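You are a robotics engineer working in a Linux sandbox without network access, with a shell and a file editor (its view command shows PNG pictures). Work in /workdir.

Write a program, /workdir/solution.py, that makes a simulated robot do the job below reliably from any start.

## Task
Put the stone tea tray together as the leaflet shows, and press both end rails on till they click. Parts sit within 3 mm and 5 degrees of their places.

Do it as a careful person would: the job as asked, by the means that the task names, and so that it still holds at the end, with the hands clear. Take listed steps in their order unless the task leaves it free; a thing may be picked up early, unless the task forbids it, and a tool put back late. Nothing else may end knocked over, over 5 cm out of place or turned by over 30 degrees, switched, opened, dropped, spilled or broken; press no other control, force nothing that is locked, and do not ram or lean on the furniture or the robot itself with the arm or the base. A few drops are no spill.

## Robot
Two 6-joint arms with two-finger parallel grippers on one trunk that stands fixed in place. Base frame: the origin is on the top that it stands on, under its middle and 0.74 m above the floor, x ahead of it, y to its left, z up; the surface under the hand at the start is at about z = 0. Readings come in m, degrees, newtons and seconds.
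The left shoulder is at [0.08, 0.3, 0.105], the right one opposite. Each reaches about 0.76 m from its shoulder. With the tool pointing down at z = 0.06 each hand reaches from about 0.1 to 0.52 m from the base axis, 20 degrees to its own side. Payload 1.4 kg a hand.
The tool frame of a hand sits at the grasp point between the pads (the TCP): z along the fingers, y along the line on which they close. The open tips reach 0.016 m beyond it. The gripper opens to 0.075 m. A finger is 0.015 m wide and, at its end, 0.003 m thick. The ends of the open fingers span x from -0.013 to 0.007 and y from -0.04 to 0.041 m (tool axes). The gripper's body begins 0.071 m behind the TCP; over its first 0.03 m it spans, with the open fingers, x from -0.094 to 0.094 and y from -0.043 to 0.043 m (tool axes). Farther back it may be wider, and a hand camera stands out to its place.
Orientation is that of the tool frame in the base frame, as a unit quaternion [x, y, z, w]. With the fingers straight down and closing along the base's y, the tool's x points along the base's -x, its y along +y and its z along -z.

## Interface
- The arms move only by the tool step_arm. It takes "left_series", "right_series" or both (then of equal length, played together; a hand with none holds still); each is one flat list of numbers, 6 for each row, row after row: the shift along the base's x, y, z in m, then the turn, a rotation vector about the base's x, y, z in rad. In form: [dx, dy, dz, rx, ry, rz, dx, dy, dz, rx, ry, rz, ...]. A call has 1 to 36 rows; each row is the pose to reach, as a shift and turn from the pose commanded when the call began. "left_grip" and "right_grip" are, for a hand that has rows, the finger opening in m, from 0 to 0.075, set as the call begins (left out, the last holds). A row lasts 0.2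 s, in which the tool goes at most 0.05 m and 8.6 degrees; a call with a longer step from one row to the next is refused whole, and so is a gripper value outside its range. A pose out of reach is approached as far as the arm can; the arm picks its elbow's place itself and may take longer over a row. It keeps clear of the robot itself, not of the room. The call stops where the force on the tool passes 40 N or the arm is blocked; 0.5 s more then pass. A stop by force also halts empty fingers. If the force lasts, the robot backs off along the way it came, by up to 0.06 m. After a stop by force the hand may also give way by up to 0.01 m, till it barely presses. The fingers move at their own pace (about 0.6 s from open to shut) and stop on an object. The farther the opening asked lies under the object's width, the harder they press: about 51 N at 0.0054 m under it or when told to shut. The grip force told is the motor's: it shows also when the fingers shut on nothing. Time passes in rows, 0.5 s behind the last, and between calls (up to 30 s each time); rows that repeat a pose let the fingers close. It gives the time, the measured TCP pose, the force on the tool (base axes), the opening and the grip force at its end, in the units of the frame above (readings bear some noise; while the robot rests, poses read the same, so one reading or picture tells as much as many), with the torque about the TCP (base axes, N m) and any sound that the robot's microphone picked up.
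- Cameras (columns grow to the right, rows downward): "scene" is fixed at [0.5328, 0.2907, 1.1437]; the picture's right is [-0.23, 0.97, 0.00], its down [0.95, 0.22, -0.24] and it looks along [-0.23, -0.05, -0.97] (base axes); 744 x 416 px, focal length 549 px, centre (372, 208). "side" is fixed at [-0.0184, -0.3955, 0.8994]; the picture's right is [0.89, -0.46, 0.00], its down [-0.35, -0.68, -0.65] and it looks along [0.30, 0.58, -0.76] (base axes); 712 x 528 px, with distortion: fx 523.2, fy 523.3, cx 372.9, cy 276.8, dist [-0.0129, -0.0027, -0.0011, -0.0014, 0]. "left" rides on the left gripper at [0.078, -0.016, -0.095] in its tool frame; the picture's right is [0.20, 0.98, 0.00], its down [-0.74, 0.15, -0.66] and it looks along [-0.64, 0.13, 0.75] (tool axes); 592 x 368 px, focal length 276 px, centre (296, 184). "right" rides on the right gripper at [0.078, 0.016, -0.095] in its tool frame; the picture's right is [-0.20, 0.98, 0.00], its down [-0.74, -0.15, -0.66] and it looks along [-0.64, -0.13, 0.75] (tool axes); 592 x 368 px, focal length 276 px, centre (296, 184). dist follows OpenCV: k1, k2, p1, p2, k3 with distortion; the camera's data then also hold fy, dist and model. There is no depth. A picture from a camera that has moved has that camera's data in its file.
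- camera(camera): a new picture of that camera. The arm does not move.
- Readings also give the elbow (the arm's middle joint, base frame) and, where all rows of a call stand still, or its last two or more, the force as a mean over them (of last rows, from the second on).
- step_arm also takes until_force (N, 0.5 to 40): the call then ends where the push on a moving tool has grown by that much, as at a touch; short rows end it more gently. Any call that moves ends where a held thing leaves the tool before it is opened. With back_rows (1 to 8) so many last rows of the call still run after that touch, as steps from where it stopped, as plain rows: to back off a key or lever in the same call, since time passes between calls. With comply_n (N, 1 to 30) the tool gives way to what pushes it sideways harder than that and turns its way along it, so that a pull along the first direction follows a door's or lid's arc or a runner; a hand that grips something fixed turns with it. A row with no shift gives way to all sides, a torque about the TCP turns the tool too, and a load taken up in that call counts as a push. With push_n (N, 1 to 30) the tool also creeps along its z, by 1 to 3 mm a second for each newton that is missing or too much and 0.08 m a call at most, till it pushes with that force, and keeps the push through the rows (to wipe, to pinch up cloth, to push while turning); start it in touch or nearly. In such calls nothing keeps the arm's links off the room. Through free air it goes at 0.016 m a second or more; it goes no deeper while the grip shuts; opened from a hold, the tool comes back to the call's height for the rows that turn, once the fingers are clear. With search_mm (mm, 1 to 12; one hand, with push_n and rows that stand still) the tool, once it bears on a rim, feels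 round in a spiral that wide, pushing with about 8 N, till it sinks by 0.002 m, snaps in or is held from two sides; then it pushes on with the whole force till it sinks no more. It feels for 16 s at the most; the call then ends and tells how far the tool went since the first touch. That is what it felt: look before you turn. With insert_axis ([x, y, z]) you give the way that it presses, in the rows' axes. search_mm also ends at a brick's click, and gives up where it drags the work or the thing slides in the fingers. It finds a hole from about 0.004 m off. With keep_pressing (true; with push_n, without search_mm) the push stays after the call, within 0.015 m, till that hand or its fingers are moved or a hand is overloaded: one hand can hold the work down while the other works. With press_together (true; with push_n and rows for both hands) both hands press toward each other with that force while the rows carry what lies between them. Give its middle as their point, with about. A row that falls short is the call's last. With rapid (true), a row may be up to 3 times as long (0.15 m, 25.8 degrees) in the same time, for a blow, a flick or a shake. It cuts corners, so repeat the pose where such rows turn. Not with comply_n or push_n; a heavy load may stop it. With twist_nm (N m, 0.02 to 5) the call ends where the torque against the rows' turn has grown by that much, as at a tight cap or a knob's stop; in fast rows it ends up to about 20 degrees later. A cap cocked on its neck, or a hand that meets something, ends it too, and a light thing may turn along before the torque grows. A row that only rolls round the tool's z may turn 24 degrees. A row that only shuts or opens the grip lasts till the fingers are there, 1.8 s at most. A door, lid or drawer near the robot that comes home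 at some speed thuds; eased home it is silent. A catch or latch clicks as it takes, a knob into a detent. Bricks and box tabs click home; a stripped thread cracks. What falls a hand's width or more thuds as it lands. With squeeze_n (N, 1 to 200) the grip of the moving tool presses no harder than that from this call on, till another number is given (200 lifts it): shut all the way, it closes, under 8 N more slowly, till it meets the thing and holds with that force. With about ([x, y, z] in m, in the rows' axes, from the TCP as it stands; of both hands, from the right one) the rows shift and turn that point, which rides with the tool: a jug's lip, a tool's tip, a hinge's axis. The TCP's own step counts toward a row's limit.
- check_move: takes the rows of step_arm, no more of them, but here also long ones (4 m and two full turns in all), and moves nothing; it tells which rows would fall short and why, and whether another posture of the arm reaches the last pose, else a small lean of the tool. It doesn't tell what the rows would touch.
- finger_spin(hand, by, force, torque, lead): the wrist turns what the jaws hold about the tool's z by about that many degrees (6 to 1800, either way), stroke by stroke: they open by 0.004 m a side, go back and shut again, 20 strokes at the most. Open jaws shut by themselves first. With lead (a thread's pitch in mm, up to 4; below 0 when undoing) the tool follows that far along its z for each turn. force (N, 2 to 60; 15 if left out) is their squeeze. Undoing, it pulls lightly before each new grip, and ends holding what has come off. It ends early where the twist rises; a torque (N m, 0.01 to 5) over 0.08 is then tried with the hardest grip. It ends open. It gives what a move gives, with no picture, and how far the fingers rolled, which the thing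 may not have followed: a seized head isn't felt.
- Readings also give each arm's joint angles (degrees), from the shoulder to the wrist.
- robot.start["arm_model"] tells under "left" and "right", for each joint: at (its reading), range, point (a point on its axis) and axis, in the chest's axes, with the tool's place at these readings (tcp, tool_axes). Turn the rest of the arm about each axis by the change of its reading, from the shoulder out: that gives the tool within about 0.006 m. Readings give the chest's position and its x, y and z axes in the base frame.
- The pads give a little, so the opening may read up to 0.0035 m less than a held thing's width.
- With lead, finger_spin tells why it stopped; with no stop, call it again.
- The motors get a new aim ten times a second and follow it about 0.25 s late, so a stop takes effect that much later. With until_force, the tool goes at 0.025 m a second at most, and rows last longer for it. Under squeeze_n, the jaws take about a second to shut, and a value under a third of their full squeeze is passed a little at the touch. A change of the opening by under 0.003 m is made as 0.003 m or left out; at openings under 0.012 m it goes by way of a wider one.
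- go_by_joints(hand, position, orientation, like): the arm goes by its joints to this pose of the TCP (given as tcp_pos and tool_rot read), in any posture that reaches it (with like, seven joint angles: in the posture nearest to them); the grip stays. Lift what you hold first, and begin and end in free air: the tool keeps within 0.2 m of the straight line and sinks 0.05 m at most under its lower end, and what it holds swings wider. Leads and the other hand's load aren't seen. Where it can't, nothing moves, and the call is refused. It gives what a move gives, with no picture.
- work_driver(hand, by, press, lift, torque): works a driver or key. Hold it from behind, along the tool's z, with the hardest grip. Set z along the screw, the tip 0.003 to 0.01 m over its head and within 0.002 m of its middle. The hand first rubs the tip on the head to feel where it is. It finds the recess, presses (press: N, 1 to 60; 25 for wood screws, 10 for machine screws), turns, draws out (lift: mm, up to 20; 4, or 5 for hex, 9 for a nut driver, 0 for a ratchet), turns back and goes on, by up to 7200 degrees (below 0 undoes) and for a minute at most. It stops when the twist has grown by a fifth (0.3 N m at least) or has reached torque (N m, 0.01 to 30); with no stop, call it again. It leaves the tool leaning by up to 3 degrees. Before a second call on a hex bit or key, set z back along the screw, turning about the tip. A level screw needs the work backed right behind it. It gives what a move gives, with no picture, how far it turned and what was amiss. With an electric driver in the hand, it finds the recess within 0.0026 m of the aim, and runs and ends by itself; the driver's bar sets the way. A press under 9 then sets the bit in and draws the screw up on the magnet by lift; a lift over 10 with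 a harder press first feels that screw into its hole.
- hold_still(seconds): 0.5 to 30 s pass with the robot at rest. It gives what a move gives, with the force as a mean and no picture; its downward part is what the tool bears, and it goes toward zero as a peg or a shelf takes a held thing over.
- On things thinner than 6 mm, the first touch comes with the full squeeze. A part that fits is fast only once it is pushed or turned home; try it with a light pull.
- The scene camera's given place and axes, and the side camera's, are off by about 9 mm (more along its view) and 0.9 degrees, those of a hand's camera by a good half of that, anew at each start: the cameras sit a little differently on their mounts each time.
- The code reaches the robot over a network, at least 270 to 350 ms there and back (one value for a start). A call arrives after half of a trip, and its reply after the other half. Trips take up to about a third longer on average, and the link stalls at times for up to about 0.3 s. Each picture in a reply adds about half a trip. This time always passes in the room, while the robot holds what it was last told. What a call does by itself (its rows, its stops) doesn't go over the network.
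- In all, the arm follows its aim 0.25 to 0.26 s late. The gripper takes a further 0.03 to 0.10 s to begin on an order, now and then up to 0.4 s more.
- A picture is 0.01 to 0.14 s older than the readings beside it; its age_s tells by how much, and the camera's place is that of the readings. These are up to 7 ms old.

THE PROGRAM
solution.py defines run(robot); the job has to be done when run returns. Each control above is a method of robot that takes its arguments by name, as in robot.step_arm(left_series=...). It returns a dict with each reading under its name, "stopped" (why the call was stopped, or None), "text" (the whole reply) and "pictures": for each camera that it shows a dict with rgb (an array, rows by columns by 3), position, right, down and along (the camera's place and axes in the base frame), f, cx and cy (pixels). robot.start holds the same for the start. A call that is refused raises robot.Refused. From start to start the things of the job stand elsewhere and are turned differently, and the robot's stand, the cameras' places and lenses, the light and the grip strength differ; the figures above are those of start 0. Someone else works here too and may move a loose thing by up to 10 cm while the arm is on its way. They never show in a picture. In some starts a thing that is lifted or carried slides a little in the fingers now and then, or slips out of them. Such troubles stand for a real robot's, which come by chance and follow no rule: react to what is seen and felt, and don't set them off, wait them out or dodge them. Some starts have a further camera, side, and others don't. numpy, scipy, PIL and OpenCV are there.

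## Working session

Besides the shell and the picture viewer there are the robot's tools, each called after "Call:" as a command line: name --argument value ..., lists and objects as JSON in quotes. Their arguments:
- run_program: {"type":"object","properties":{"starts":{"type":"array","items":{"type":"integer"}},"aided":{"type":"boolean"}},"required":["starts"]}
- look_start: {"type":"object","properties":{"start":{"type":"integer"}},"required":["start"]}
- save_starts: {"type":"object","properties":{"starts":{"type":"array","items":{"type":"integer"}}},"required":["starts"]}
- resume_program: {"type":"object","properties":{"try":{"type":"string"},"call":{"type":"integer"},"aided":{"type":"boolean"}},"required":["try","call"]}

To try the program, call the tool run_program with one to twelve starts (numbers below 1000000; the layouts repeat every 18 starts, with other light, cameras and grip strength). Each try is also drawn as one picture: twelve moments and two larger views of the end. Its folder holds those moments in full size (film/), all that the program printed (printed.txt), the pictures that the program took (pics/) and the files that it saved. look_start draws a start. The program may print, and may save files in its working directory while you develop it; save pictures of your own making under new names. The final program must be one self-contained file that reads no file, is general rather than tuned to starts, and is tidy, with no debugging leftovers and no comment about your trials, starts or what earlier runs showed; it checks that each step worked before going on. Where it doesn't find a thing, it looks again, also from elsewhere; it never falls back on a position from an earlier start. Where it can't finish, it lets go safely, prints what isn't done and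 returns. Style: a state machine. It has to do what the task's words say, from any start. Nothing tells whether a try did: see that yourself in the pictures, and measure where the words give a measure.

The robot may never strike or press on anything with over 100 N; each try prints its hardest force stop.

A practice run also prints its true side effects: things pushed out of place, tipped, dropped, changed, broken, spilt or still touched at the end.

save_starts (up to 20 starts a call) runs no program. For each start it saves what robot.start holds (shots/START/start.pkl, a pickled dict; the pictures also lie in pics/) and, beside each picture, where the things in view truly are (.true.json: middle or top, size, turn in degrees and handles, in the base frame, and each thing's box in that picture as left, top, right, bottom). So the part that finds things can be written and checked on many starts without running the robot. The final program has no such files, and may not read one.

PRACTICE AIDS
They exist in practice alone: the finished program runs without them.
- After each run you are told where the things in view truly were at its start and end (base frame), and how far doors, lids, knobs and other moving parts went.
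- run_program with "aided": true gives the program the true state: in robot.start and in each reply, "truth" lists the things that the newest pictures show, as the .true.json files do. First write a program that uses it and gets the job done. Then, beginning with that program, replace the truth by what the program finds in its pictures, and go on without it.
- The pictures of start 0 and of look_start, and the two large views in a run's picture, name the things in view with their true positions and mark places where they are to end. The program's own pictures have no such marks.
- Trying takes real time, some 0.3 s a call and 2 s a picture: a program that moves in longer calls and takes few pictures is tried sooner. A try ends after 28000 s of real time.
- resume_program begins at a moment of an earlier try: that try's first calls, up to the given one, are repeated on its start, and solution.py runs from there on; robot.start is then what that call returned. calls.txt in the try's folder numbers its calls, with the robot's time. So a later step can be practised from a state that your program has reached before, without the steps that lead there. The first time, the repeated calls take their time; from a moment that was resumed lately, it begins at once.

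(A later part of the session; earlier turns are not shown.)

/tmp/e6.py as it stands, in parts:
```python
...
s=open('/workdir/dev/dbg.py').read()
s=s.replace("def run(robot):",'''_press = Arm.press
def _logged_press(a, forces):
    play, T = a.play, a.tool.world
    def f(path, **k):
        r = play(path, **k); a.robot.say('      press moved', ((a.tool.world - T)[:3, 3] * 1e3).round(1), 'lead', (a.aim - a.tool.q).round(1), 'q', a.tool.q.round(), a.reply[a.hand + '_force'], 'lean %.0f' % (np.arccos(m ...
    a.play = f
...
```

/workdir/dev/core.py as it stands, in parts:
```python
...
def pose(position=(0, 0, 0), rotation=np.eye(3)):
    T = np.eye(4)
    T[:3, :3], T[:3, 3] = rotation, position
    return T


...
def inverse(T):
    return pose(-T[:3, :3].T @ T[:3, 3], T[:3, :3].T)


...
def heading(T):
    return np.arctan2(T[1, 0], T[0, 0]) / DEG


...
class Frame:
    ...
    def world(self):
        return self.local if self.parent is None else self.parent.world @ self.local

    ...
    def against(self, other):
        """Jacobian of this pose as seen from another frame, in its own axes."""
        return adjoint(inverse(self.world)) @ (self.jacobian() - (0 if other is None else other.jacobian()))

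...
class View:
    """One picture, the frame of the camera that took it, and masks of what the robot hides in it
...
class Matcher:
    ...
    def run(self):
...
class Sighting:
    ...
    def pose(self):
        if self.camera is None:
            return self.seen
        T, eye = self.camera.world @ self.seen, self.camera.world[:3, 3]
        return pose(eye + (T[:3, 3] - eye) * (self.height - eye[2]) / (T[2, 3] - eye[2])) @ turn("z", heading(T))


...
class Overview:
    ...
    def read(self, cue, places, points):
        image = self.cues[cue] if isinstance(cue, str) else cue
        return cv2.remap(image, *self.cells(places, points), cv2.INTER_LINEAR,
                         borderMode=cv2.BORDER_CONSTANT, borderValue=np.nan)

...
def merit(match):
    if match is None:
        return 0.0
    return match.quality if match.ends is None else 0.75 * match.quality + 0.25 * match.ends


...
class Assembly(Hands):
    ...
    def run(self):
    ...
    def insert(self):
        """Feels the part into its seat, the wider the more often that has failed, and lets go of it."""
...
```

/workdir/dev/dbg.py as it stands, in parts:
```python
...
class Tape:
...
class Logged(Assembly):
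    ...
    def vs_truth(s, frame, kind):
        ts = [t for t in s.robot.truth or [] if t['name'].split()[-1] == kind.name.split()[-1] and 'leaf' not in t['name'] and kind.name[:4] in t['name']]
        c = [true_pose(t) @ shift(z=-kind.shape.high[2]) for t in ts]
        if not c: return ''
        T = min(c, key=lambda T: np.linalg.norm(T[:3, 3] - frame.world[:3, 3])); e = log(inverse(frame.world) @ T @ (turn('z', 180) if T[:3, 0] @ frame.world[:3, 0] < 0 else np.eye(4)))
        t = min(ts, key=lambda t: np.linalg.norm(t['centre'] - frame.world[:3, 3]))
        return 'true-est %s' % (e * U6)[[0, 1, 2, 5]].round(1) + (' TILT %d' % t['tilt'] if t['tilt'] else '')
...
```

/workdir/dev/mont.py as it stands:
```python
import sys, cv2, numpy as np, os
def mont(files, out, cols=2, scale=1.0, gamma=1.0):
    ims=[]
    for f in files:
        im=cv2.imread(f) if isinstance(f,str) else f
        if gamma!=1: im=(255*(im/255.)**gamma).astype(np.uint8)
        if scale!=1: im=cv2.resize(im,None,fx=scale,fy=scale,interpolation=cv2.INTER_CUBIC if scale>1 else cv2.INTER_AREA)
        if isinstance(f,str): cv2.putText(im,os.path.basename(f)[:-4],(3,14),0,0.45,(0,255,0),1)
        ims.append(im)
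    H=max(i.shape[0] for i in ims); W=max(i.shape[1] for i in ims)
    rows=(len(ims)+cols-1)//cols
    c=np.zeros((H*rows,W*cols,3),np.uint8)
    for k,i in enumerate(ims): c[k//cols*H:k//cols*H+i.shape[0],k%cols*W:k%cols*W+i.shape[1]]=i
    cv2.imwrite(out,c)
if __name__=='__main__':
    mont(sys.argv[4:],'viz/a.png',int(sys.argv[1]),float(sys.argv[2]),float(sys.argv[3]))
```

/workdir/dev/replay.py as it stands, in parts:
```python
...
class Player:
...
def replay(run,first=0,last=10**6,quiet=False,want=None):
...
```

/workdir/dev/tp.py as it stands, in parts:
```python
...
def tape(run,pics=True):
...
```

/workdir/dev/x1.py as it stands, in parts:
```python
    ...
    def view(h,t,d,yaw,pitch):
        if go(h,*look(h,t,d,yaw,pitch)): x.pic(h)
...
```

View /workdir/viz/a.png

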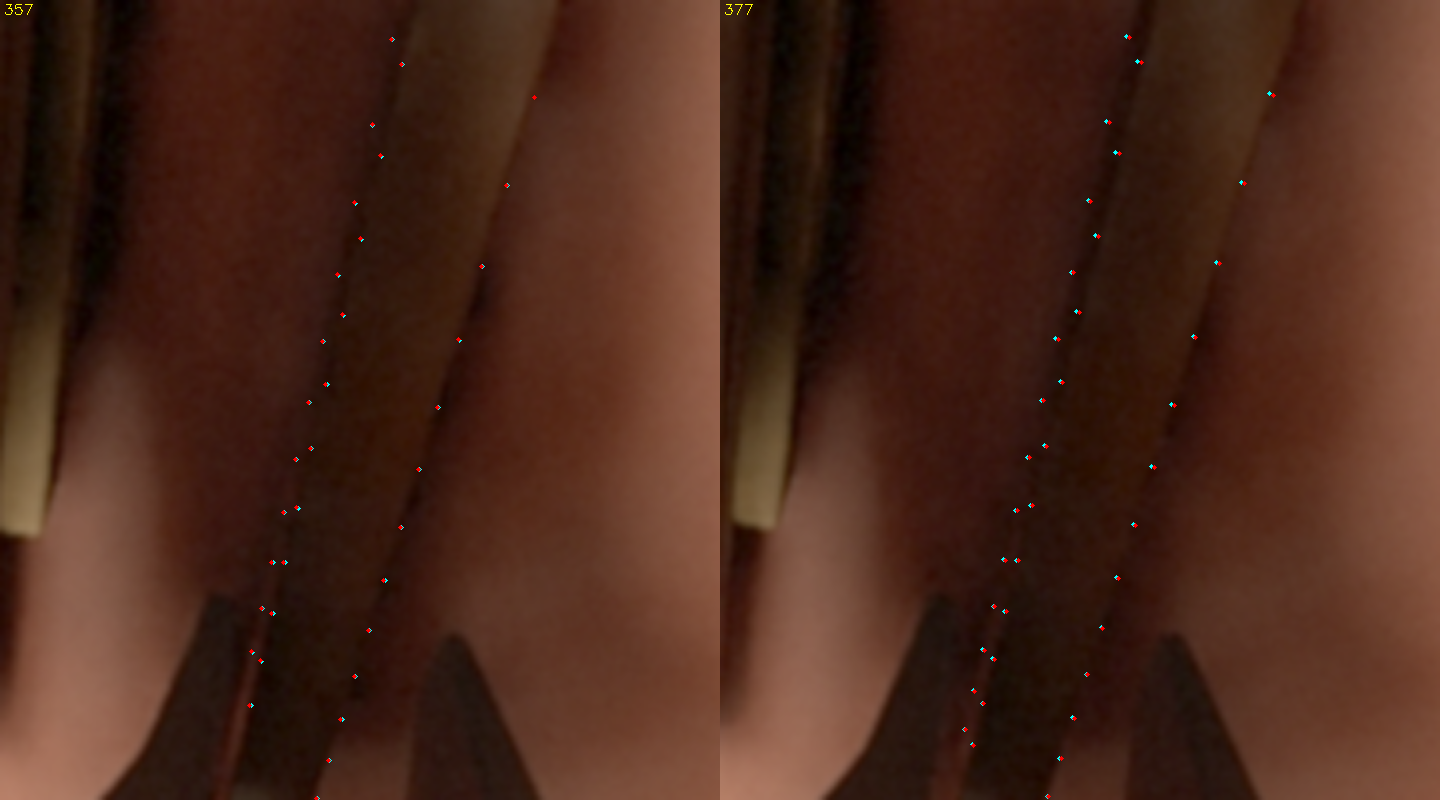

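```bash
cd /workdir && cat > /tmp/collect.py <<'EOF'
import sys,os,pickle
RUN=sys.argv[1]
src=open('/workdir/dev/replay.py').read().split("if __name__=='__main__':\n    want")[0]
exec(src)
out=[]
class C(Logged):
    def measure(s,view,frame,shape,doubts,blockers,*a,**k):
        f=sys._getframe(1); names=[]
        while f: names.append(f.f_code.co_name); f=f.f_back
        J=frame.against(view.camera); cov=J@s.filter.cov@J.T; cam=view.camera.world.copy(); pred=frame.world.copy()
        m=super().measure(view,frame,shape,doubts,blockers,*a,**k)
        if frame is s.part:
            why=next(n for n in names if n in('straddle','see_held','inspect','recognise'))
            out.append(dict(run=RUN,n=s.robot.n,why=why,kind=s.kind.name,upright=s.kind.upright is None,img=cv2.imencode('.png',view.image.round().clip(0,255).astype('u1'))[1],rgb=view.rgb,hidden=np.packbits(view.hidden),f=view.focal,c=view.centre,cam=cam,pred=pred,post=inverse(view.camera.world)@frame.world,cov=cov,doubts=doubts,blockers=[(T,k_.name) for T,k_ in blockers],on_table=a[0] if a else True,merit=merit(m),truth=s.vs_truth(frame,s.kind)))
            del out[-1]['img']
        return m
_vi=View.__init__
def vi(v,p,c): _vi(v,p,c); v.rgb=cv2.imencode('.png',p['rgb'])[1]
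View.__init__=vi
t=Tape(Player(RUN,10**6),False); t.say=lambda *a:None
try: C(t).run()
except End: pass
pickle.dump(out,open(f'/tmp/bench_{RUN}.pkl','wb')); print(RUN,len(out))
EOF
ls runs | grep 029_ | xargs -P2 -n1 sh -c 'python3 /tmp/collect.py $0 2>&1 | tail -1'
```

```text
029_start11 113
029_start10 110
029_start12 107
029_start13 107
029_start14 95
029_start16 101
029_start15 92
029_start17 106
029_start2 103
029_start22 107
029_start7 102
029_start9 93
```

```bash
cd /workdir && dev/show 029_start15 186 228 170; dev/show 029_start12 214 262 170
```

```text
187 486       glide [-0.  0. 25.] miss [-0.2 -0.  -1.2] dq [ 0.1 -1.8 -3.6  5.4  0.  -0.1] err [-0.04  0.05  0.14 -0.16  0.01  0.07]
187 486 ALIGN
189 494     pale slat OK q0.93/-/22 [ 0.1  0.1 -0.1  0.1 -0.  -0. ] true-est [-0.8  0.5  1.4  0.2] TILT 1
189 494     stone tray OK q0.93/0.9/135 [ 0.4 -0.4  0.4 -0.1 -0.   0.1] true-est [ 4.  -1.4  1.1  0.3]
190 497       glide [  1.5   2.3 -15.3] miss [-2.5  0.  -1.1] dq [ 0.5  1.   2.1 -2.4 -0.2 -0.5] err [-0.19 -0.21  0.59 -0.13 -0.04  0.45]
191 497     pale slat OK q0.89/-/22 [-0. -0.  0.  0. -0. -0.] true-est [-2.   1.1  2.2  0.1] TILT 1
191 497     stone tray OK q0.94/0.9/131 [ 0.2  0.2  0.1  0.  -0.   0.1] true-est [ 4.  -1.4  1.1  0.3]
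192 500       glide [2.4 0.2 1.2] miss [-2.2 -0.4  0.1] dq [ 0.2  0.2 -0.6  0.2 -0.  -0.4] err [-0.24 -0.18  0.25  0.11  0.05  0.41]
193 500     pale slat OK q0.88/-/22 [ 0.  0. -0.  0.  0.  0.] true-est [-2.4  1.7  2.1  0.1]
193 500     stone tray OK q0.94/0.9/130 [-0.   0.1  0.1  0.  -0.  -0. ] true-est [ 4.  -1.4  1.1  0.3]
194 502       glide [ 2.1  0.3 -0. ] miss [-0.3 -1.   0. ] dq [ 0.2  0.2 -0.3 -0.1 -0.  -0.4] err [-0.14  0.11 -0.16  0.09  0.01  0.3 ]
195 502     pale slat OK q0.88/-/22 [ 0.  0.  0.  0. -0.  0.] true-est [-2.   0.8  1.1  0.2]
195 502     stone tray OK q0.94/0.9/128 [-0.   0.   0.2 -0.   0.  -0. ] true-est [ 4.  -1.5  1.1  0.3]
195 502 INSERT
196 504       stroke (8, 18, -4) h 13.7 
197 506       stroke (8, 17, 3) h 13.1 
198 508       stroke (8, 9, 3) h 9.0 
199 513       stroke (0, 2, 0) h 1.9 
200 515       glide [-0.8 -0.5 -5.9] miss [-0.3 -0.4  3.2] dq [ 0.2 -0.3  1.6 -1.7 -0.8 -0.4] err [-0.18 -0.42 -0.12  0.23  0.25  0.28]
200 515    height -0.8 force [1.5, -0.3, 1.4]
203 520       glide [-0.  0. 30.] miss [-0.2 -0.  -1. ] dq [ 0.  -0.9 -5.7  6.5  0.  -0. ] err [-0.    0.19 -0.03  0.07 -0.03 -0.06]
203 520 INSPECT
205 523     stone tray OK q0.91/0.9/222 [-0.9  0.  -0.4  0.  -0.  -0.2] true-est [ 4.3 -1.4  1.1  0.4]
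205 523     pale slat OK q0.94/1.0/95 [ 0.6 -0.2  0.   0.  -0.   0.3] true-est [-4.   1.6  0.1  0.1]
205 523    off [-0.2 -0.6  0. ] ends z [0. 0.]
205 523 CHOOSE
205 523 EXAMINE
210 546     pale slat OK q0.95/0.9/105 [  2.7   8.7 -11.   17.3  -5.2  -0.8] true-est [ 1.2  1.4 11.   1.2]
210 546    recognise 0 0.90 0.79 0.79 0.95
210 546 PLAN_MOVE
210 546 APPROACH
210 546    plan pale slat right cost 6.8 relay lean 8 off 93 roll 6 at [390. -97. -11.]
212 552     pale slat FAIL q0.44/0.5/37 q0.50/0.5/37 [-0. -0.  0. -0.  0. -0.] true-est [ 1.2  1.4 11.   1.2]
212 552 SETBACK the pale slat is not under the hand
212 552 RECOVER
214 556       glide [-0. -0. 30.] miss [-1.   0.  -1.8] dq [-0.  -0.7 -5.7  6.4  0.   0. ] err [ 0.05  0.04  0.21 -0.01 -0.   -0.02]
214 556 TAKE_STOCK
217 568     stone tray OK q0.87/0.9/348 [ 0.2  0.3  0.1 -0.  -0.1  0. ] true-est [ 4.2 -1.7  1.1  0.4]
217 568    survey leaflet pale(342,-330,134|118) pale(472,-60,176|118) pale(386,-106,2|118) dark(360,-149,178|94) dark(427,-193,1|91) end (149,49,57|85) end (203,283,89|6
217 568 CHOOSE
217 568 EXAMINE
220 580     pale slat OK q0.94/0.8/105 [-0.8  1.4 -0.1 -0.   0.   0.2] true-est [4.1 5.5 0.  0.1]
220 580    recognise 0 0.92 0.92
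220 580 PLAN_MOVE
220 580 APPROACH
220 580    plan pale slat left cost 5.6  lean 8 off 2 roll 12 at [ 386. -105.   -0.]
225 606     pale slat OK q0.94/-/40 [ 0.7  2.4 -0.2  0.1 -0.   0.1] true-est [ 4.   4.1 -0.1  0. ]
226 609       glide [ -0.5   0.5 -21.7] miss [ 0.   1.2 -1.5] dq [-0.1 -0.5  5.9 -5.4  0.2  0. ] err [ 0.03  0.02  0.17  0.    0.21 -0.03]
227 609     pale slat OK q0.84/-/32 [ 0.   0.1 -0.2  0.  -0.  -0. ] true-est [ 3.9  4.1 -0.   0.1]
227 609 GRASP
214 536 APPROACH
214 536    plan pale slat right cost 0.9 relay lean 0 off 0 roll 0 at [ 255. -249.   -0.]
216 543     pale slat FAIL q0.02/0.0/75 q0.02/0.0/75 [-0.  0.  0.  0.  0.  0.] true-est [ 30.7 -46.   -0.   -2.3]
216 543 SETBACK the pale slat is not under the hand
216 543 RECOVER
218 548       glide [-0. -0. 30.] miss [0.3 0.1 0.9] dq [-0.1 -2.1 -5.2  7.3 -0.   0.1] err [-0.06 -0.31 -0.06  0.05  0.07 -0.07]
218 548 TAKE_STOCK
221 558     stone tray OK q0.86/0.8/354 q0.86/0.8/354 q0.86/0.8/354 [0.2 0.  0.2 0.1 0.  0. ] true-est [ 4.2 -4.6  0.9 -0.6]
221 558    survey leaflet pale(266,-347,17|118) pale(296,-292,1|118) dark(454,-125,1|85) dark(292,-169,5|85) end (161,265,92|84) end (248,281,90|74) rail(220,44,91|111)
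221 558 CHOOSE
221 558 EXAMINE
223 567     pale slat OK q0.83/1.0/84 [-1.2  1.7  1.9 -0.1 -0.1  0.5] true-est [-6.8 -2.4 -0.3 -1. ]
223 567    recognise 0 0.87 0.87
223 567 PLAN_MOVE
223 567 APPROACH
223 567    plan pale slat right cost 0.9 relay lean 0 off 0 roll 0 at [ 295. -290.    0.]
225 573     pale slat OK q0.84/0.5/75 q0.84/0.5/75 [ 0.4 -0.7  0.1 -0.1 -0.  -0.1] true-est [-7.1 -1.9 -0.3 -0.9]
226 576       glide [  1.   -0.9 -21.9] miss [-1.2 -0.  -1.7] dq [ 0.1  2.2  3.  -5.1 -0.4  0.1] err [ 0.    0.13  0.34 -0.23  0.07  0.17]
227 576     pale slat OK q0.68/-/71 q0.68/-/71 [ 0. -0. -0. -0. -0. -0.] true-est [-7.1 -2.  -0.3 -0.9]
227 576 GRASP
229 581       glide [-0.  0. 25.] miss [-0.2  0.3 -0.6] dq [-0.  -2.2 -3.7  5.9 -0.   0. ] err [ 0.07 -0.27  0.3  -0.33 -0.04 -0.12]
229 581 SET_ASIDE
231 588     pale slat OK q0.70/-/28 q0.70/-/28 q0.66/-/28 q0.65/-/27 [-0.  -0.  -0.1 -0.1 -0.   0. ] true-est [-0.4 -4.8  0.6 -1.1]
232 591       glide [  0.3   1.8 -32.4] miss [-0.7  0.1  2.9] dq [ 0.1  2.8  4.7 -7.9  0.1 -0.2] err [ 0.04 -0.12 -0.57  0.9   0.16  0.04]
232 591    height -0.1 force [0.8, 0.7, 1.3]
235 596       glide [-0. -0. 30.] miss [-0.5  0.5  1.7] dq [-0.1 -2.5 -4.4  6.9 -0.   0.1] err [-0.03 -0.04 -0.47  0.5  -0.01  0.11]
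235 596 EXAMINE
240 625     pale slat OK q0.94/0.8/83 [ -3.5 -16.4 -17.  -26.5   0.4  -0.1] true-est [ 2.5  1.3 19.7 -0.9]
240 625    recognise 0 0.86 0.80 0.80 0.91
240 625 PLAN_MOVE
240 625 SETBACK neither hand can bring the pale slat to the tray
240 625 RECOVER
242 630       glide [-0.  0. 30.] miss [0.3 0.2 1.1] dq [-0.1 -3.4 -3.6  4.1  0.4  0.3] err [ 0.03 -0.42  0.05 -0.12  0.15  0.32]
242 630 TAKE_STOCK
245 643     stone tray OK q0.86/0.8/354 q0.86/0.8/354 q0.86/0.8/354 [0.  0.  0.1 0.1 0.  0. ] true-est [ 4.8 -5.6  1.  -0.5]
245 643    survey leaflet pale(264,-347,17|118) pale(141,0,135|118) dark(292,-169,4|88) end (161,264,93|86) dark(451,-125,1|82) end (249,284,90|75) rail(220,50,90|112)
245 643 CHOOSE
245 643 EXAMINE
248 657     pale slat OK q0.92/0.8/94 [-0.2  1.3  0.3  0.1  0.  -0.2] true-est [ 2.6  5.3 -0.  -1. ]
248 657    recognise 0 0.89 0.89
248 657 PLAN_MOVE
248 657 APPROACH
248 657    plan pale slat left cost 0.3  lean 0 off 0 roll 0 at [141.  -1.   0.]
250 662     pale slat OK q0.79/0.8/62 q0.82/0.8/62 [-0.4 -0.2  0.6  0.   0.  -0.1] true-est [ 2.9  5.6 -0.2 -0.9]
251 666       glide [  0.3  -1.9 -20.9] miss [-1.   0.9  0.8] dq [-0.2  1.6  2.7 -4.5  0.1  0.2] err [-0.17 -0.16  0.06  0.26  0.13 -0.02]
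252 666     pale slat OK q0.56/0.7/71 q0.55/0.6/71 [-0.2  0.4  0.2  0.   0.  -0.1] true-est [ 3.1  5.4 -0.3 -0.8]
252 666 GRASP
254 670       glide [-0.  0. 25.] miss [-0.3  0.5  0.3] dq [ 0.1 -1.7 -3.6  5.3  0.  -0.1] err [-0.01 -0.11  0.01  0.11 -0.02 -0.02]
254 670 ALIGN
256 676     pale slat OK q0.76/-/25 [ 0.  -0.1  0.1  0.   0.   0. ] true-est [-5.   5.8  1.1 -0.6]
256 676     stone tray OK q0.90/0.8/127 [-0.6 -0.3  0.1 -0.   0.1  0. ] true-est [ 4.8 -5.7  1.  -0.5]
257 678       glide [  1.5   2.1 -11.9] miss [-0.8 -0.2 -1.4] dq [ 0.3 -0.1  3.  -2.9  0.2 -0.4] err [-0.04  0.04  0.21 -0.08 -0.06  0.15]
258 678     pale slat OK q0.82/-/25 [-0.  0. -0.  0.  0.  0.] true-est [-3.5  5.5  1.5 -0.6] TILT 1
258 678     stone tray OK q0.92/0.9/125 [ 0.5  0.2 -0.1  0.1 -0.  -0.1] true-est [ 4.8 -5.7  1.  -0.5]
258 678 INSERT
259 681       stroke (8, 18, -4) h 11.5 
260 683       stroke (8, 17, 3) h 11.6 
261 685       stroke (8, 9, 3) h 10.8 
262 690       stroke (0, 2, 0) h 0.1 
```

```bash
cd /workdir && dev/show 029_start13 425 490 175 | grep -v glide; cat /tmp/q.py | head -20; cat dev/tp.py
```

```text
441 999 APPROACH
441 999    plan end rail left cost 0.6  lean 0 off 45 roll 0 at [224. 311.  14.]
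443 1024     end rail OK q0.93/0.9/99 [-0.3  0.5  0.4  0.1 -0.  -0. ] true-est [-3.1 -3.7 -0.1 -0.5]
445 1027     end rail OK q0.90/0.9/58 [-0.3 -0.1  0.2 -0.1 -0.1 -0. ] true-est [-2.8 -3.6 -0.2 -0.5]
445 1027 GRASP
447 1032 ALIGN
449 1038     end rail OK q0.84/0.9/36 [-0.4 -0.1 -0.   0.1 -0.  -0. ] true-est [-2.5  2.7  1.9  0.1] TILT 1
449 1038     stone tray OK q0.86/0.9/166 [ 0.5 -0.4 -0.3  0.   0.   0. ] true-est [3.3 3.2 0.9 0.1]
451 1041     end rail OK q0.87/0.9/36 [ 0.  0.  0. -0. -0. -0.] true-est [-2.5  3.6  1.   0.2]
451 1041     stone tray OK q0.90/0.9/151 [-0.4 -0.  -0.  -0.   0.1  0. ] true-est [3.4 3.3 0.9 0.1]
451 1041 INSERT
453 1057       stroke (5, 18, -1.3) h 13.6 STUCK
453 1057    height 13.6 force [0.4, 1.5, 1.9]
455 1060 SETBACK the end rail stays 14 mm above its seat
455 1060 ALIGN
457 1063     end rail OK q0.92/0.9/36 [-0.1 -0.  -0.1  0.  -0.1 -0.1] true-est [-2.   3.6  1.   0.1] TILT 1
457 1063     stone tray OK q0.90/0.9/162 [-0.3  0.1 -0.5 -0.  -0.   0.1] true-est [3.5 3.3 0.9 0.1]
459 1065     end rail OK q0.88/0.9/36 [ 0.  0.  0.  0. -0.  0.] true-est [-2.1  3.9  0.9  0. ] TILT 1
459 1065     stone tray OK q0.90/0.9/153 [-0.4 -0.2  0.3  0.   0.   0. ] true-est [3.6 3.4 0.9 0.1]
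459 1065 INSERT
461 1082       stroke (5, 18, -1.3) h 5.5 
462 1084       stroke (4, 13, -0.5) h 7.2 
463 1091       stroke (2, 3, 0) h 1.7 
464 1093    height 1.0 force [0.4, -0.1, 1.0]
467 1098 INSPECT
469 1102     stone tray OK q0.88/0.8/122 [-0.  -0.2 -0.2 -0.   0.  -0. ] true-est [3.5 3.4 0.9 0.1]
469 1102     end rail OK q0.86/0.9/99 [-0.   0.3 -0.2 -0.1 -0.1  0. ] true-est [-2.2  3.3  0.4  0. ]
469 1102    off [-0.  -0.2 -0.2] ends z [-0.3 -0.1]
469 1102 PRESS
471 1106     stone tray OK q0.95/1.0/49 [-0.2 -0.  -0.  -0.  -0.   0.1] true-est [3.5 3.4 0.9 0.1]
473 1112    ! step_arm None heard: snap
473 1112       press moved [-1.4 -1.2 -5.3] lead [ 0.2  6.4  4.2 -0.8  0.1 -0. ] q [-38.  41.  57.  71.  -1.   0.] [0.3, 0.2, 20.3] lean 8
475 1118 TAKE_STOCK
478 1129     stone tray OK q0.92/0.9/316 [-0.1  0.1  0.1  0.   0.  -0. ] true-est [3.6 3.3 0.9 0.1]
478 1129    survey leaflet rail(223,311,97|112) rail(150,64,64|108)
478 1129 CHOOSE
478 1129 SEARCH
484 1148 CHOOSE
484 1148 EXAMINE
486 1152     end rail OK q0.88/1.0/86 [ 6.6  3.6  0.2  1.1 -0.1 -1.5] true-est [ 0.6  8.1 17.7 -0.2] TILT 90
486 1152    recognise 4 0.85 0.41 0.41 0.59 0.26 0.27 0.40 0.59 0.60 0.94 0.90 0.90 0.26 0.26 0.54
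488 1156     end rail OK q0.85/0.9/83 [ 0.1 -0.7  0.  -0.1 -0.1 -0.3] true-est [ 0.5  8.5 17.7  0. ] TILT 90
488 1156    recognise 4 1.07 0.33 0.41 0.43 0.19 0.25 0.41 0.15 0.49 0.56 0.87 0.87 0.17 0.42 0.43
488 1156 PLAN_MOVE
488 1156 SETBACK the end rail has fallen over
488 1156 RECOVER
488 1156 TAKE_STOCK
import sys; sys.path.insert(0,'/workdir/dev')
from tp import tape
from core import *
np.set_printoptions(precision=2,suppress=True,linewidth=200)
run,a,b=sys.argv[1],int(sys.argv[2]),int(sys.argv[3]); hand=sys.argv[4]
for n,o in enumerate(tape(run,False)):
    if n>b: break
    if n>=a and o['call'][0]!='camera':
        k=o['call'][1]; s=np.reshape(k.get(hand+'_series',[0]*6),(-1,6))
        print(n,o['call'][0],len(s),(s[-1]*[1e3,1e3,1e3,57.3,57.3,57.3]),o.get(hand+'_tcp_pos'),o.get(hand+'_joint angles'),o.get(hand+'_force'),o.get(hand+'_ft_torque'),o.get('stopped'))
        if len(sys.argv)>5: print(o['text'])
import pickle,cv2
def tape(run,pics=True):
    f=open(f'/workdir/runs/{run}/tape.pkl','rb')
    while True:
        try: o=pickle.load(f)
        except EOFError: return
        for p in o.get('pictures',{}).values():
            if pics: p['rgb']=cv2.imdecode(p['rgb'],1)
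        yield o
```

```bash
cd /workdir && grep -n "survey" runs/029_start13/log.txt | cut -c1-330; cat > /tmp/tr.py <<'EOF'
import sys; sys.path.insert(0,'/workdir/dev')
from tp import tape
run,name=sys.argv[1],sys.argv[2]; last={}
for n,o in enumerate(tape(run,False)):
    for t in o.get('truth') or []:
        if name in t['name']:
            key=t.get('id') or t['name']
            v=(tuple(round(x*1000/4) for x in t['centre']),round(t['yaw']/3),round(t['tilt']/5))
            if all(sum(abs(a-b) for a,b in zip(v[0],u[0]))>1 or v[2]!=u[2] for u in last.get(key,[])):
                last.setdefault(key,[]).append(v); print(n,o['call'][0] if 'call' in o else '',o['call'][1].get('camera') if 'call' in o else '',key,t['centre'],t['yaw'],t['tilt'])
EOF
python3 /tmp/tr.py 029_start13 rail | head -30; cat runs/029_start13/printed.txt | head -20; ls runs/029_start13
```

```text
3:7 22    survey leaflet drip(429,417,-2|130) pale(288,-235,175|118) pale(264,-314,160|118) pale(366,-53,173|118) bear(456,554,8|116) pale(402,-96,-1|116) bear(226,639,164|115) pale(379,-11,0|115) dark(396,-137,177|78) dark(408,-181,174|70) end (159,59,63|70) end (234,307,95|69)
335:301 773    survey leaflet dark(388,-134,178|81) end (221,310,96|69) dark(405,-179,175|68) rail(149,60,64|109)
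476:478 1129    survey leaflet rail(223,311,97|112) rail(150,64,64|108)
490:491 1170    survey leaflet rail(223,312,97|111) rail(150,64,64|110)
505:501 1205    survey leaflet rail(223,314,97|111) rail(150,65,64|109)
519:514 1255    survey leaflet rail(147,55,64|106)
531:524 1294    survey leaflet rail(224,311,96|113) rail(148,60,64|110)
546:534 1332    survey leaflet rail(223,312,97|111) rail(150,63,65|107)
562:549 1390    survey leaflet rail(223,310,97|112) rail(148,60,64|108)
0   end rail [0.228, 0.308, 0.015] 5.0 0
0   end rail [0.153, 0.058, 0.015] -26.0 0
0   rail block [0.228, 0.308, 0.007] -85.0 0
0   rail block [0.153, 0.058, 0.007] -116.0 0
217 step_arm None end rail [0.116, 0.113, 0.015] -25.0 90
447 step_arm None end rail [0.226, 0.308, 0.04] 6.0 1
448 step_arm None end rail [0.416, 0.034, 0.087] 92.0 1
450 step_arm None end rail [0.413, 0.032, 0.071] 92.0 0
452 step_arm None end rail [0.415, 0.032, 0.069] 92.0 2
453 step_arm None end rail [0.413, 0.031, 0.072] 92.0 4
455 step_arm None end rail [0.413, 0.031, 0.092] 92.0 4
461 step_arm None end rail [0.414, 0.032, 0.063] 92.0 3
463 step_arm None end rail [0.414, 0.031, 0.056] 92.0 0
Setback: the pale slat stays 7 mm above its seat.
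Setback: the end rail stays 14 mm above its seat.
Setback: the end rail has fallen over.
Setback: the end rail has fallen over.
Setback: no end rail lies where one was seen.
Setback: no end rail lies where one was seen.
Setback: the end rail has fallen over.
Setback: no end rail lies where one was seen.
Setback: no end rail lies where one was seen.
calls.txt
film
film.png
log.txt
pics
printed.txt
solution.py
tape.pkl
```

```bash
cd /workdir && dev/show 029_start13 205 222 150;  python3 /tmp/q.py 029_start13 208 218 left | cut -c1-250; python3 /tmp/q.py 029_start13 208 218 right | cut -c1-250; python3 - <<'EOF'
import sys; sys.path.insert(0,'/workdir/dev')
from tp import tape
for n,o in enumerate(tape('029_start13',False)):
    if 205<=n<=222:
        print(n,o['call'][0],o['time'],[ (t['name'],t['centre'],t['tilt']) for t in o.get('truth') or [] if 'rail' in t['name'] and t['centre'][1]<0.2], o.get('heard'))
EOF
```

```text
205 526     pale slat OK q0.74/0.9/75 q0.74/0.9/76 [-0.7 -0.2  0.7 -0.   0.2  0.1] true-est [-3.6  1.1 -0.2  0.1]
205 526 GRASP
207 530       glide [-0. -0. 25.] miss [ 0.5  0.5 -0.1] dq [-0.  -2.3 -3.7  6.  -0.   0. ] err [ 0.11 -0.15  0.11 -0.22 -0.03 -0.04]
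207 530 SET_ASIDE
209 536     pale slat OK q0.90/-/29 [-0.   0.3 -0.1  0.1  0.1  0.1] true-est [-0.5  3.4  0.5 -0.6]
210 539       glide [ -0.8   0.6 -32.5] miss [-0.5 -0.9  2.6] dq [ 0.3  2.2  4.6 -6.7  0.1  0.1] err [-0.01 -0.55  0.16  0.22  0.   -0.13]
210 539    height -0.4 force [-0.1, -0.8, 0.4]
213 544       glide [-0. -0. 30.] miss [-0.  -0.4 -0.3] dq [-0.1 -1.9 -4.3  6.3 -0.   0.1] err [-0.17 -0.04  0.04  0.03  0.02 -0.  ]
213 544 EXAMINE
218 569     pale slat OK q0.91/0.9/97 [ 0.4 -1.2  0.2  0.  -0.  -0.1] true-est [ 0.2  4.  -0.1  0.2]
218 569    recognise 0 0.92 0.92
218 569 PLAN_MOVE
218 569 APPROACH
218 569    plan pale slat left cost 0.3  lean 0 off 0 roll 0 at [189.  -1.   0.]
220 575     pale slat OK q0.80/1.0/77 [ 0.7  0.5  0.5  0.1 -0.1 -0. ] true-est [ 0.1  4.  -0.1  0.2]
221 578       glide [  0.9  -1.7 -21.6] miss [ 0.2  0.4 -0. ] dq [ 0.   1.6  2.9 -4.8 -0.  -0.2] err [ 0.1   0.2  -0.19  0.34 -0.09  0.01]
222 578     pale slat OK q0.72/-/72 q0.71/-/72 [ 0.1  0.1  0.   0.  -0.   0. ] true-est [ 0.1  3.9 -0.1  0.2]
222 578 GRASP
208 step_arm 1 [0. 0. 0. 0. 0. 0.] [-0.2368, 0.5502, 0.1953] [-139.9, 24.5, 0.0, 57.7, 81.8, 89.9, 0.1] [-0.7, 0.1, -0.4] [-0.01, 0.0, -0.02] None
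210 step_arm 1 [0. 0. 0. 0. 0. 0.] [-0.237, 0.5503, 0.1953] [-139.9, 24.5, 0.0, 57.7, 81.7, 89.9, 0.1] [0.2, 0.8, -1.1] [0.02, -0.02, -0.02] None
211 step_arm 1 [0. 0. 0. 0. 0. 0.] [-0.237, 0.5503, 0.1953] [-139.9, 24.5, 0.0, 57.7, 81.7, 89.9, 0.1] [0.5, 0.2, -0.3] [-0.01, -0.02, 0.02] None
212 step_arm 1 [0. 0. 0. 0. 0. 0.] [-0.237, 0.5503, 0.1953] [-139.9, 24.5, 0.0, 57.7, 81.7, 89.9, 0.1] [-0.3, 0.1, -0.6] [0.02, -0.01, 0.01] None
213 step_arm 1 [0. 0. 0. 0. 0. 0.] [-0.237, 0.5503, 0.1953] [-139.9, 24.5, 0.0, 57.7, 81.7, 89.9, 0.1] [-0.6, -1.0, -0.4] [-0.01, 0.02, -0.01] None
214 step_arm 1 [0. 0. 0. 0. 0. 0.] [-0.2371, 0.5503, 0.1954] [-140.0, 24.5, 0.0, 57.6, 81.7, 89.9, 0.1] [0.3, -0.6, -0.2] [0.03, -0.01, -0.01] None
215 step_arm 1 [0. 0. 0. 0. 0. 0.] [-0.2372, 0.5503, 0.1954] [-140.0, 24.5, 0.0, 57.6, 81.7, 89.9, 0.1] [0.6, -0.5, 0.3] [-0.02, -0.02, 0.0] None
216 step_arm 36 [ 638.5  -343.04  -55.12  -13.08    4.38 -148.86] [0.4011, 0.2081, 0.1397] [14.2, 22.6, 0.0, 73.3, 78.0, 89.4, 5.1] [2.9, -0.6, 0.9] [0.0, 0.0, -0.03] None
217 step_arm 17 [-212.63 -220.29  -46.57    2.08    2.89  -50.51] [0.1871, -0.0129, 0.0916] [66.5, 22.5, 0.0, 84.8, 70.7, 89.1, 6.7] [-0.5, 0.1, -0.2] [0.01, 0.01, -0.02] None
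208 step_arm 24 [-87.53 239.26  10.37   0.8    0.19  64.16] [0.1939, 0.0024, 0.0517] [66.2, 23.5, 0.0, 92.8, 63.0, 91.6, 5.9] [0.8, 1.9, -0.7] [0.03, 0.03, 0.01] None
210 step_arm 10 [ -1.31   1.42 -33.53  -0.01   0.19   0.07] [0.1923, 0.0031, 0.0217] [66.4, 25.1, 0.0, 97.5, 56.5, 91.5, 5.9] [-0.1, -0.8, 0.4] [0.04, -0.05, 0.02] None
211 step_arm 1 [-0.45 -0.92  2.58  0.16 -0.06 -0.14] [0.1923, 0.0029, 0.0219] [66.4, 25.1, 0.0, 97.5, 56.6, 91.5, 5.9] [1.2, 0.7, -0.4] [-0.02, -0.01, 0.03] None
212 step_arm 1 [0. 0. 0. 0. 0. 0.] [0.1923, 0.0028, 0.0219] [66.4, 25.1, 0.0, 97.5, 56.6, 91.5, 5.9] [0.2, 0.0, -0.2] [0.0, -0.02, 0.0] None
213 step_arm 10 [ 1.08 -1.48 30.74 -0.01 -0.01 -0.16] [0.1933, 0.0013, 0.0521] [66.1, 23.1, 0.0, 93.2, 62.9, 91.5, 5.8] [-0.5, -2.0, -0.2] [0.04, 0.04, 0.01] None
214 step_arm 36 [ -91.61 -497.29  162.15   -0.98  -18.04 -137.21] [0.103, -0.4952, 0.2149] [-77.4, -15.9, 0.0, 96.4, 84.4, 90.3, 0.2] [0.1, -0.3, 1.0] [-0.01, -0.02, 0.02] None
215 step_arm 19 [-340.28  -54.91  -19.8    -0.99    0.34  -62.08] [-0.2384, -0.5501, 0.1957] [-140.1, 24.8, 0.0, 57.0, 82.0, 89.8, -0.2] [1.0, 0.5, -0.3] [0.03, 0.01, -0.02] None
216 step_arm 1 [0. 0. 0. 0. 0. 0.] [-0.2386, -0.5501, 0.1958] [-140.1, 24.8, 0.0, 57.0, 82.0, 89.8, -0.2] [0.3, 0.8, -0.2] [-0.01, -0.02, 0.01] None
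217 step_arm 1 [0. 0. 0. 0. 0. 0.] [-0.2386, -0.5501, 0.1958] [-140.1, 24.8, 0.0, 57.0, 82.0, 89.8, -0.2] [0.5, -0.1, 0.0] [-0.01, 0.04, -0.01] NoneTraceback (most recent call last):
  File "<stdin>", line 5, in <module>
KeyError: 'time'
```

```bash
cd /workdir && python3 - <<'EOF'
import sys; sys.path.insert(0,'/workdir/dev')
from tp import tape
for n,o in enumerate(tape('029_start13',False)):
    if 205<=n<=222:
        print(n,o['call'][0],o.get('time'),[ (t['name'],t['centre'],t['tilt']) for t in o.get('truth') or [] if 'rail' in t['name'] and t['centre'][1]<0.2], o.get('heard'))
EOF
python3 dev/replay.py 029_start13 209,218,220,222 >/dev/null; cat > /tmp/t2.py <<'EOF'
import sys
sys.argv=['x','029_start13']
exec(open('/workdir/dev/replay.py').read().split("if __name__=='__main__':\n    want")[0])
A,_=replay('029_start13',0,213,True)
for t in A.loose: print(t.kind.name,(t.pose[:3,3]*1e3).round(),round(heading(t.pose)))
print(A.part.world[:3,3],heading(A.part.world))
EOF
python3 /tmp/t2.py
```

```text
205 camera None [('end rail', [0.153, 0.058, 0.015], 0), ('rail block', [0.153, 0.058, 0.007], 0)] None
206 step_arm 527.4 [('end rail', [0.153, 0.058, 0.015], 0), ('rail block', [0.153, 0.058, 0.007], 0)] None
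207 step_arm 530.1 [('end rail', [0.153, 0.058, 0.015], 0), ('rail block', [0.153, 0.058, 0.007], 0)] None
208 step_arm 535.8 [('end rail', [0.153, 0.058, 0.015], 0), ('rail block', [0.153, 0.058, 0.007], 0)] None
209 camera None [('end rail', [0.153, 0.058, 0.015], 0), ('rail block', [0.153, 0.058, 0.007], 0)] None
210 step_arm 539.2 [('end rail', [0.153, 0.058, 0.015], 0), ('rail block', [0.153, 0.058, 0.007], 0)] None
211 step_arm 540.2 [('end rail', [0.153, 0.058, 0.015], 0), ('rail block', [0.153, 0.058, 0.007], 0)] None
212 step_arm 541.4 [('end rail', [0.153, 0.058, 0.015], 0), ('rail block', [0.153, 0.058, 0.007], 0)] None
213 step_arm 544.3 [('end rail', [0.153, 0.058, 0.015], 0), ('rail block', [0.153, 0.058, 0.007], 0)] None
214 step_arm 552.4 [('end rail', [0.153, 0.058, 0.015], 0)] None
215 step_arm 557.1 [('end rail', [0.153, 0.058, 0.015], 0)] None
216 step_arm 565.1 [('end rail', [0.153, 0.058, 0.015], 0), ('rail block', [0.153, 0.058, 0.007], 0)] None
217 step_arm 569.4 [('end rail', [0.116, 0.113, 0.015], 90), ('rail block', [0.152, 0.058, 0.007], 0)] None
218 camera None [('end rail', [0.116, 0.113, 0.015], 90), ('rail block', [0.152, 0.058, 0.007], 0)] None
219 step_arm 575.3 [('end rail', [0.116, 0.113, 0.015], 90), ('rail block', [0.152, 0.058, 0.007], 0)] None
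220 camera None [('end rail', [0.116, 0.113, 0.015], 90), ('rail block', [0.152, 0.058, 0.007], 0)] None
221 step_arm 578.2 [('end rail', [0.116, 0.113, 0.015], 90), ('rail block', [0.152, 0.058, 0.007], 0)] None
222 camera None [('end rail', [0.116, 0.113, 0.015], 90), ('rail block', [0.152, 0.058, 0.007], 0)] None
pale slat [ 258. -314.    0.] 161
dark slat [ 387. -137.   -0.] 178
dark slat [ 400. -180.    0.] 175
end rail [149.  59.  13.] 64
end rail [221. 308.  13.] 96
[ 0.19 -0.    0.  ] -120.14318005801424
```

View /workdir/viz/a.png

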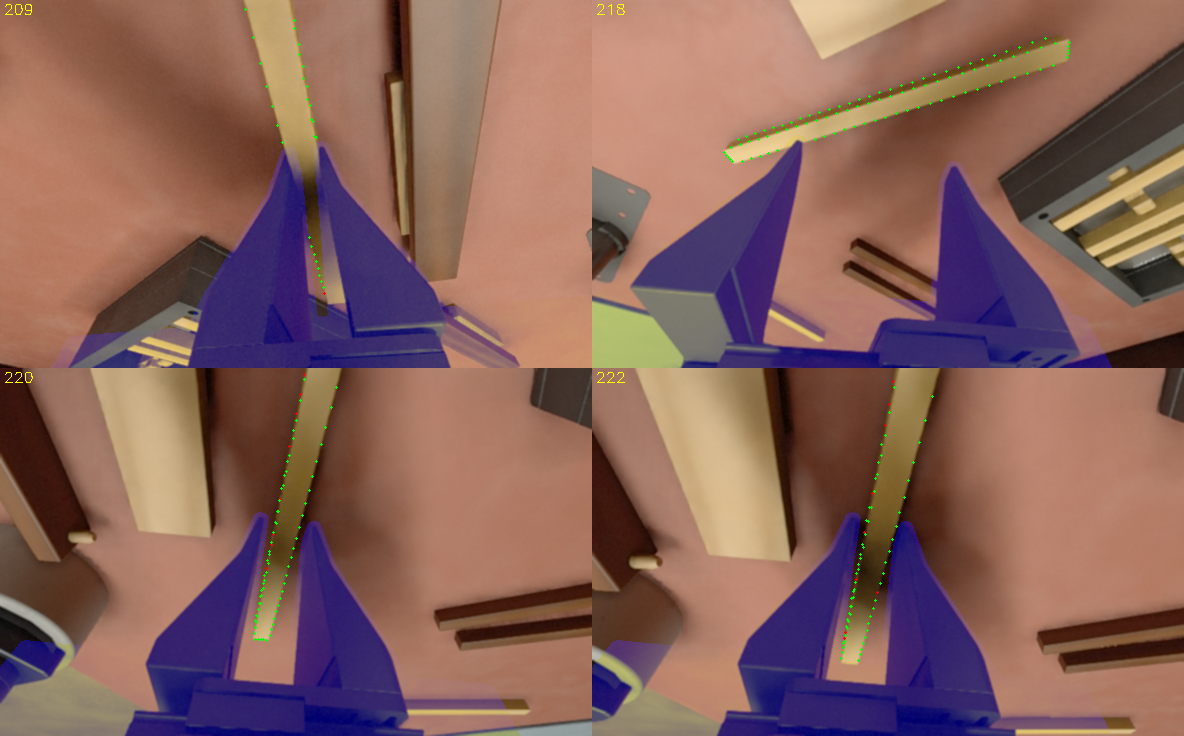

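```bash
cd /workdir && python3 - <<'EOF'
import sys; sys.path.insert(0,'/workdir/dev')
from tp import tape
from mont import mont
import cv2
ims=[]
for run,ns in (('029_start13',(478,)),('029_start14',(7,)),('029_start15',(362,)),('029_start9',(7,))):
    for n,o in enumerate(tape(run,False)):
        if n in ns:
            ims.append(cv2.imdecode(o['pictures']['scene']['rgb'],1)[...,::-1].copy())
            print(run,[(t['name'],t['centre'][:2]) for t in o['truth'] if 'caddy' in t['name'] or 'tray' in t['name'] or 'leaf' in t['name']])
mont(ims,'/workdir/viz/a.png',2)
EOF
```

```text
029_start13 [('stone tea tray', [0.411, 0.151])]
029_start14 [('stone tea tray', [0.363, 0.148])]
029_start15 [('stone tea tray', [0.366, 0.164])]
029_start9 [('stone tea tray', [0.341, 0.223])]
```

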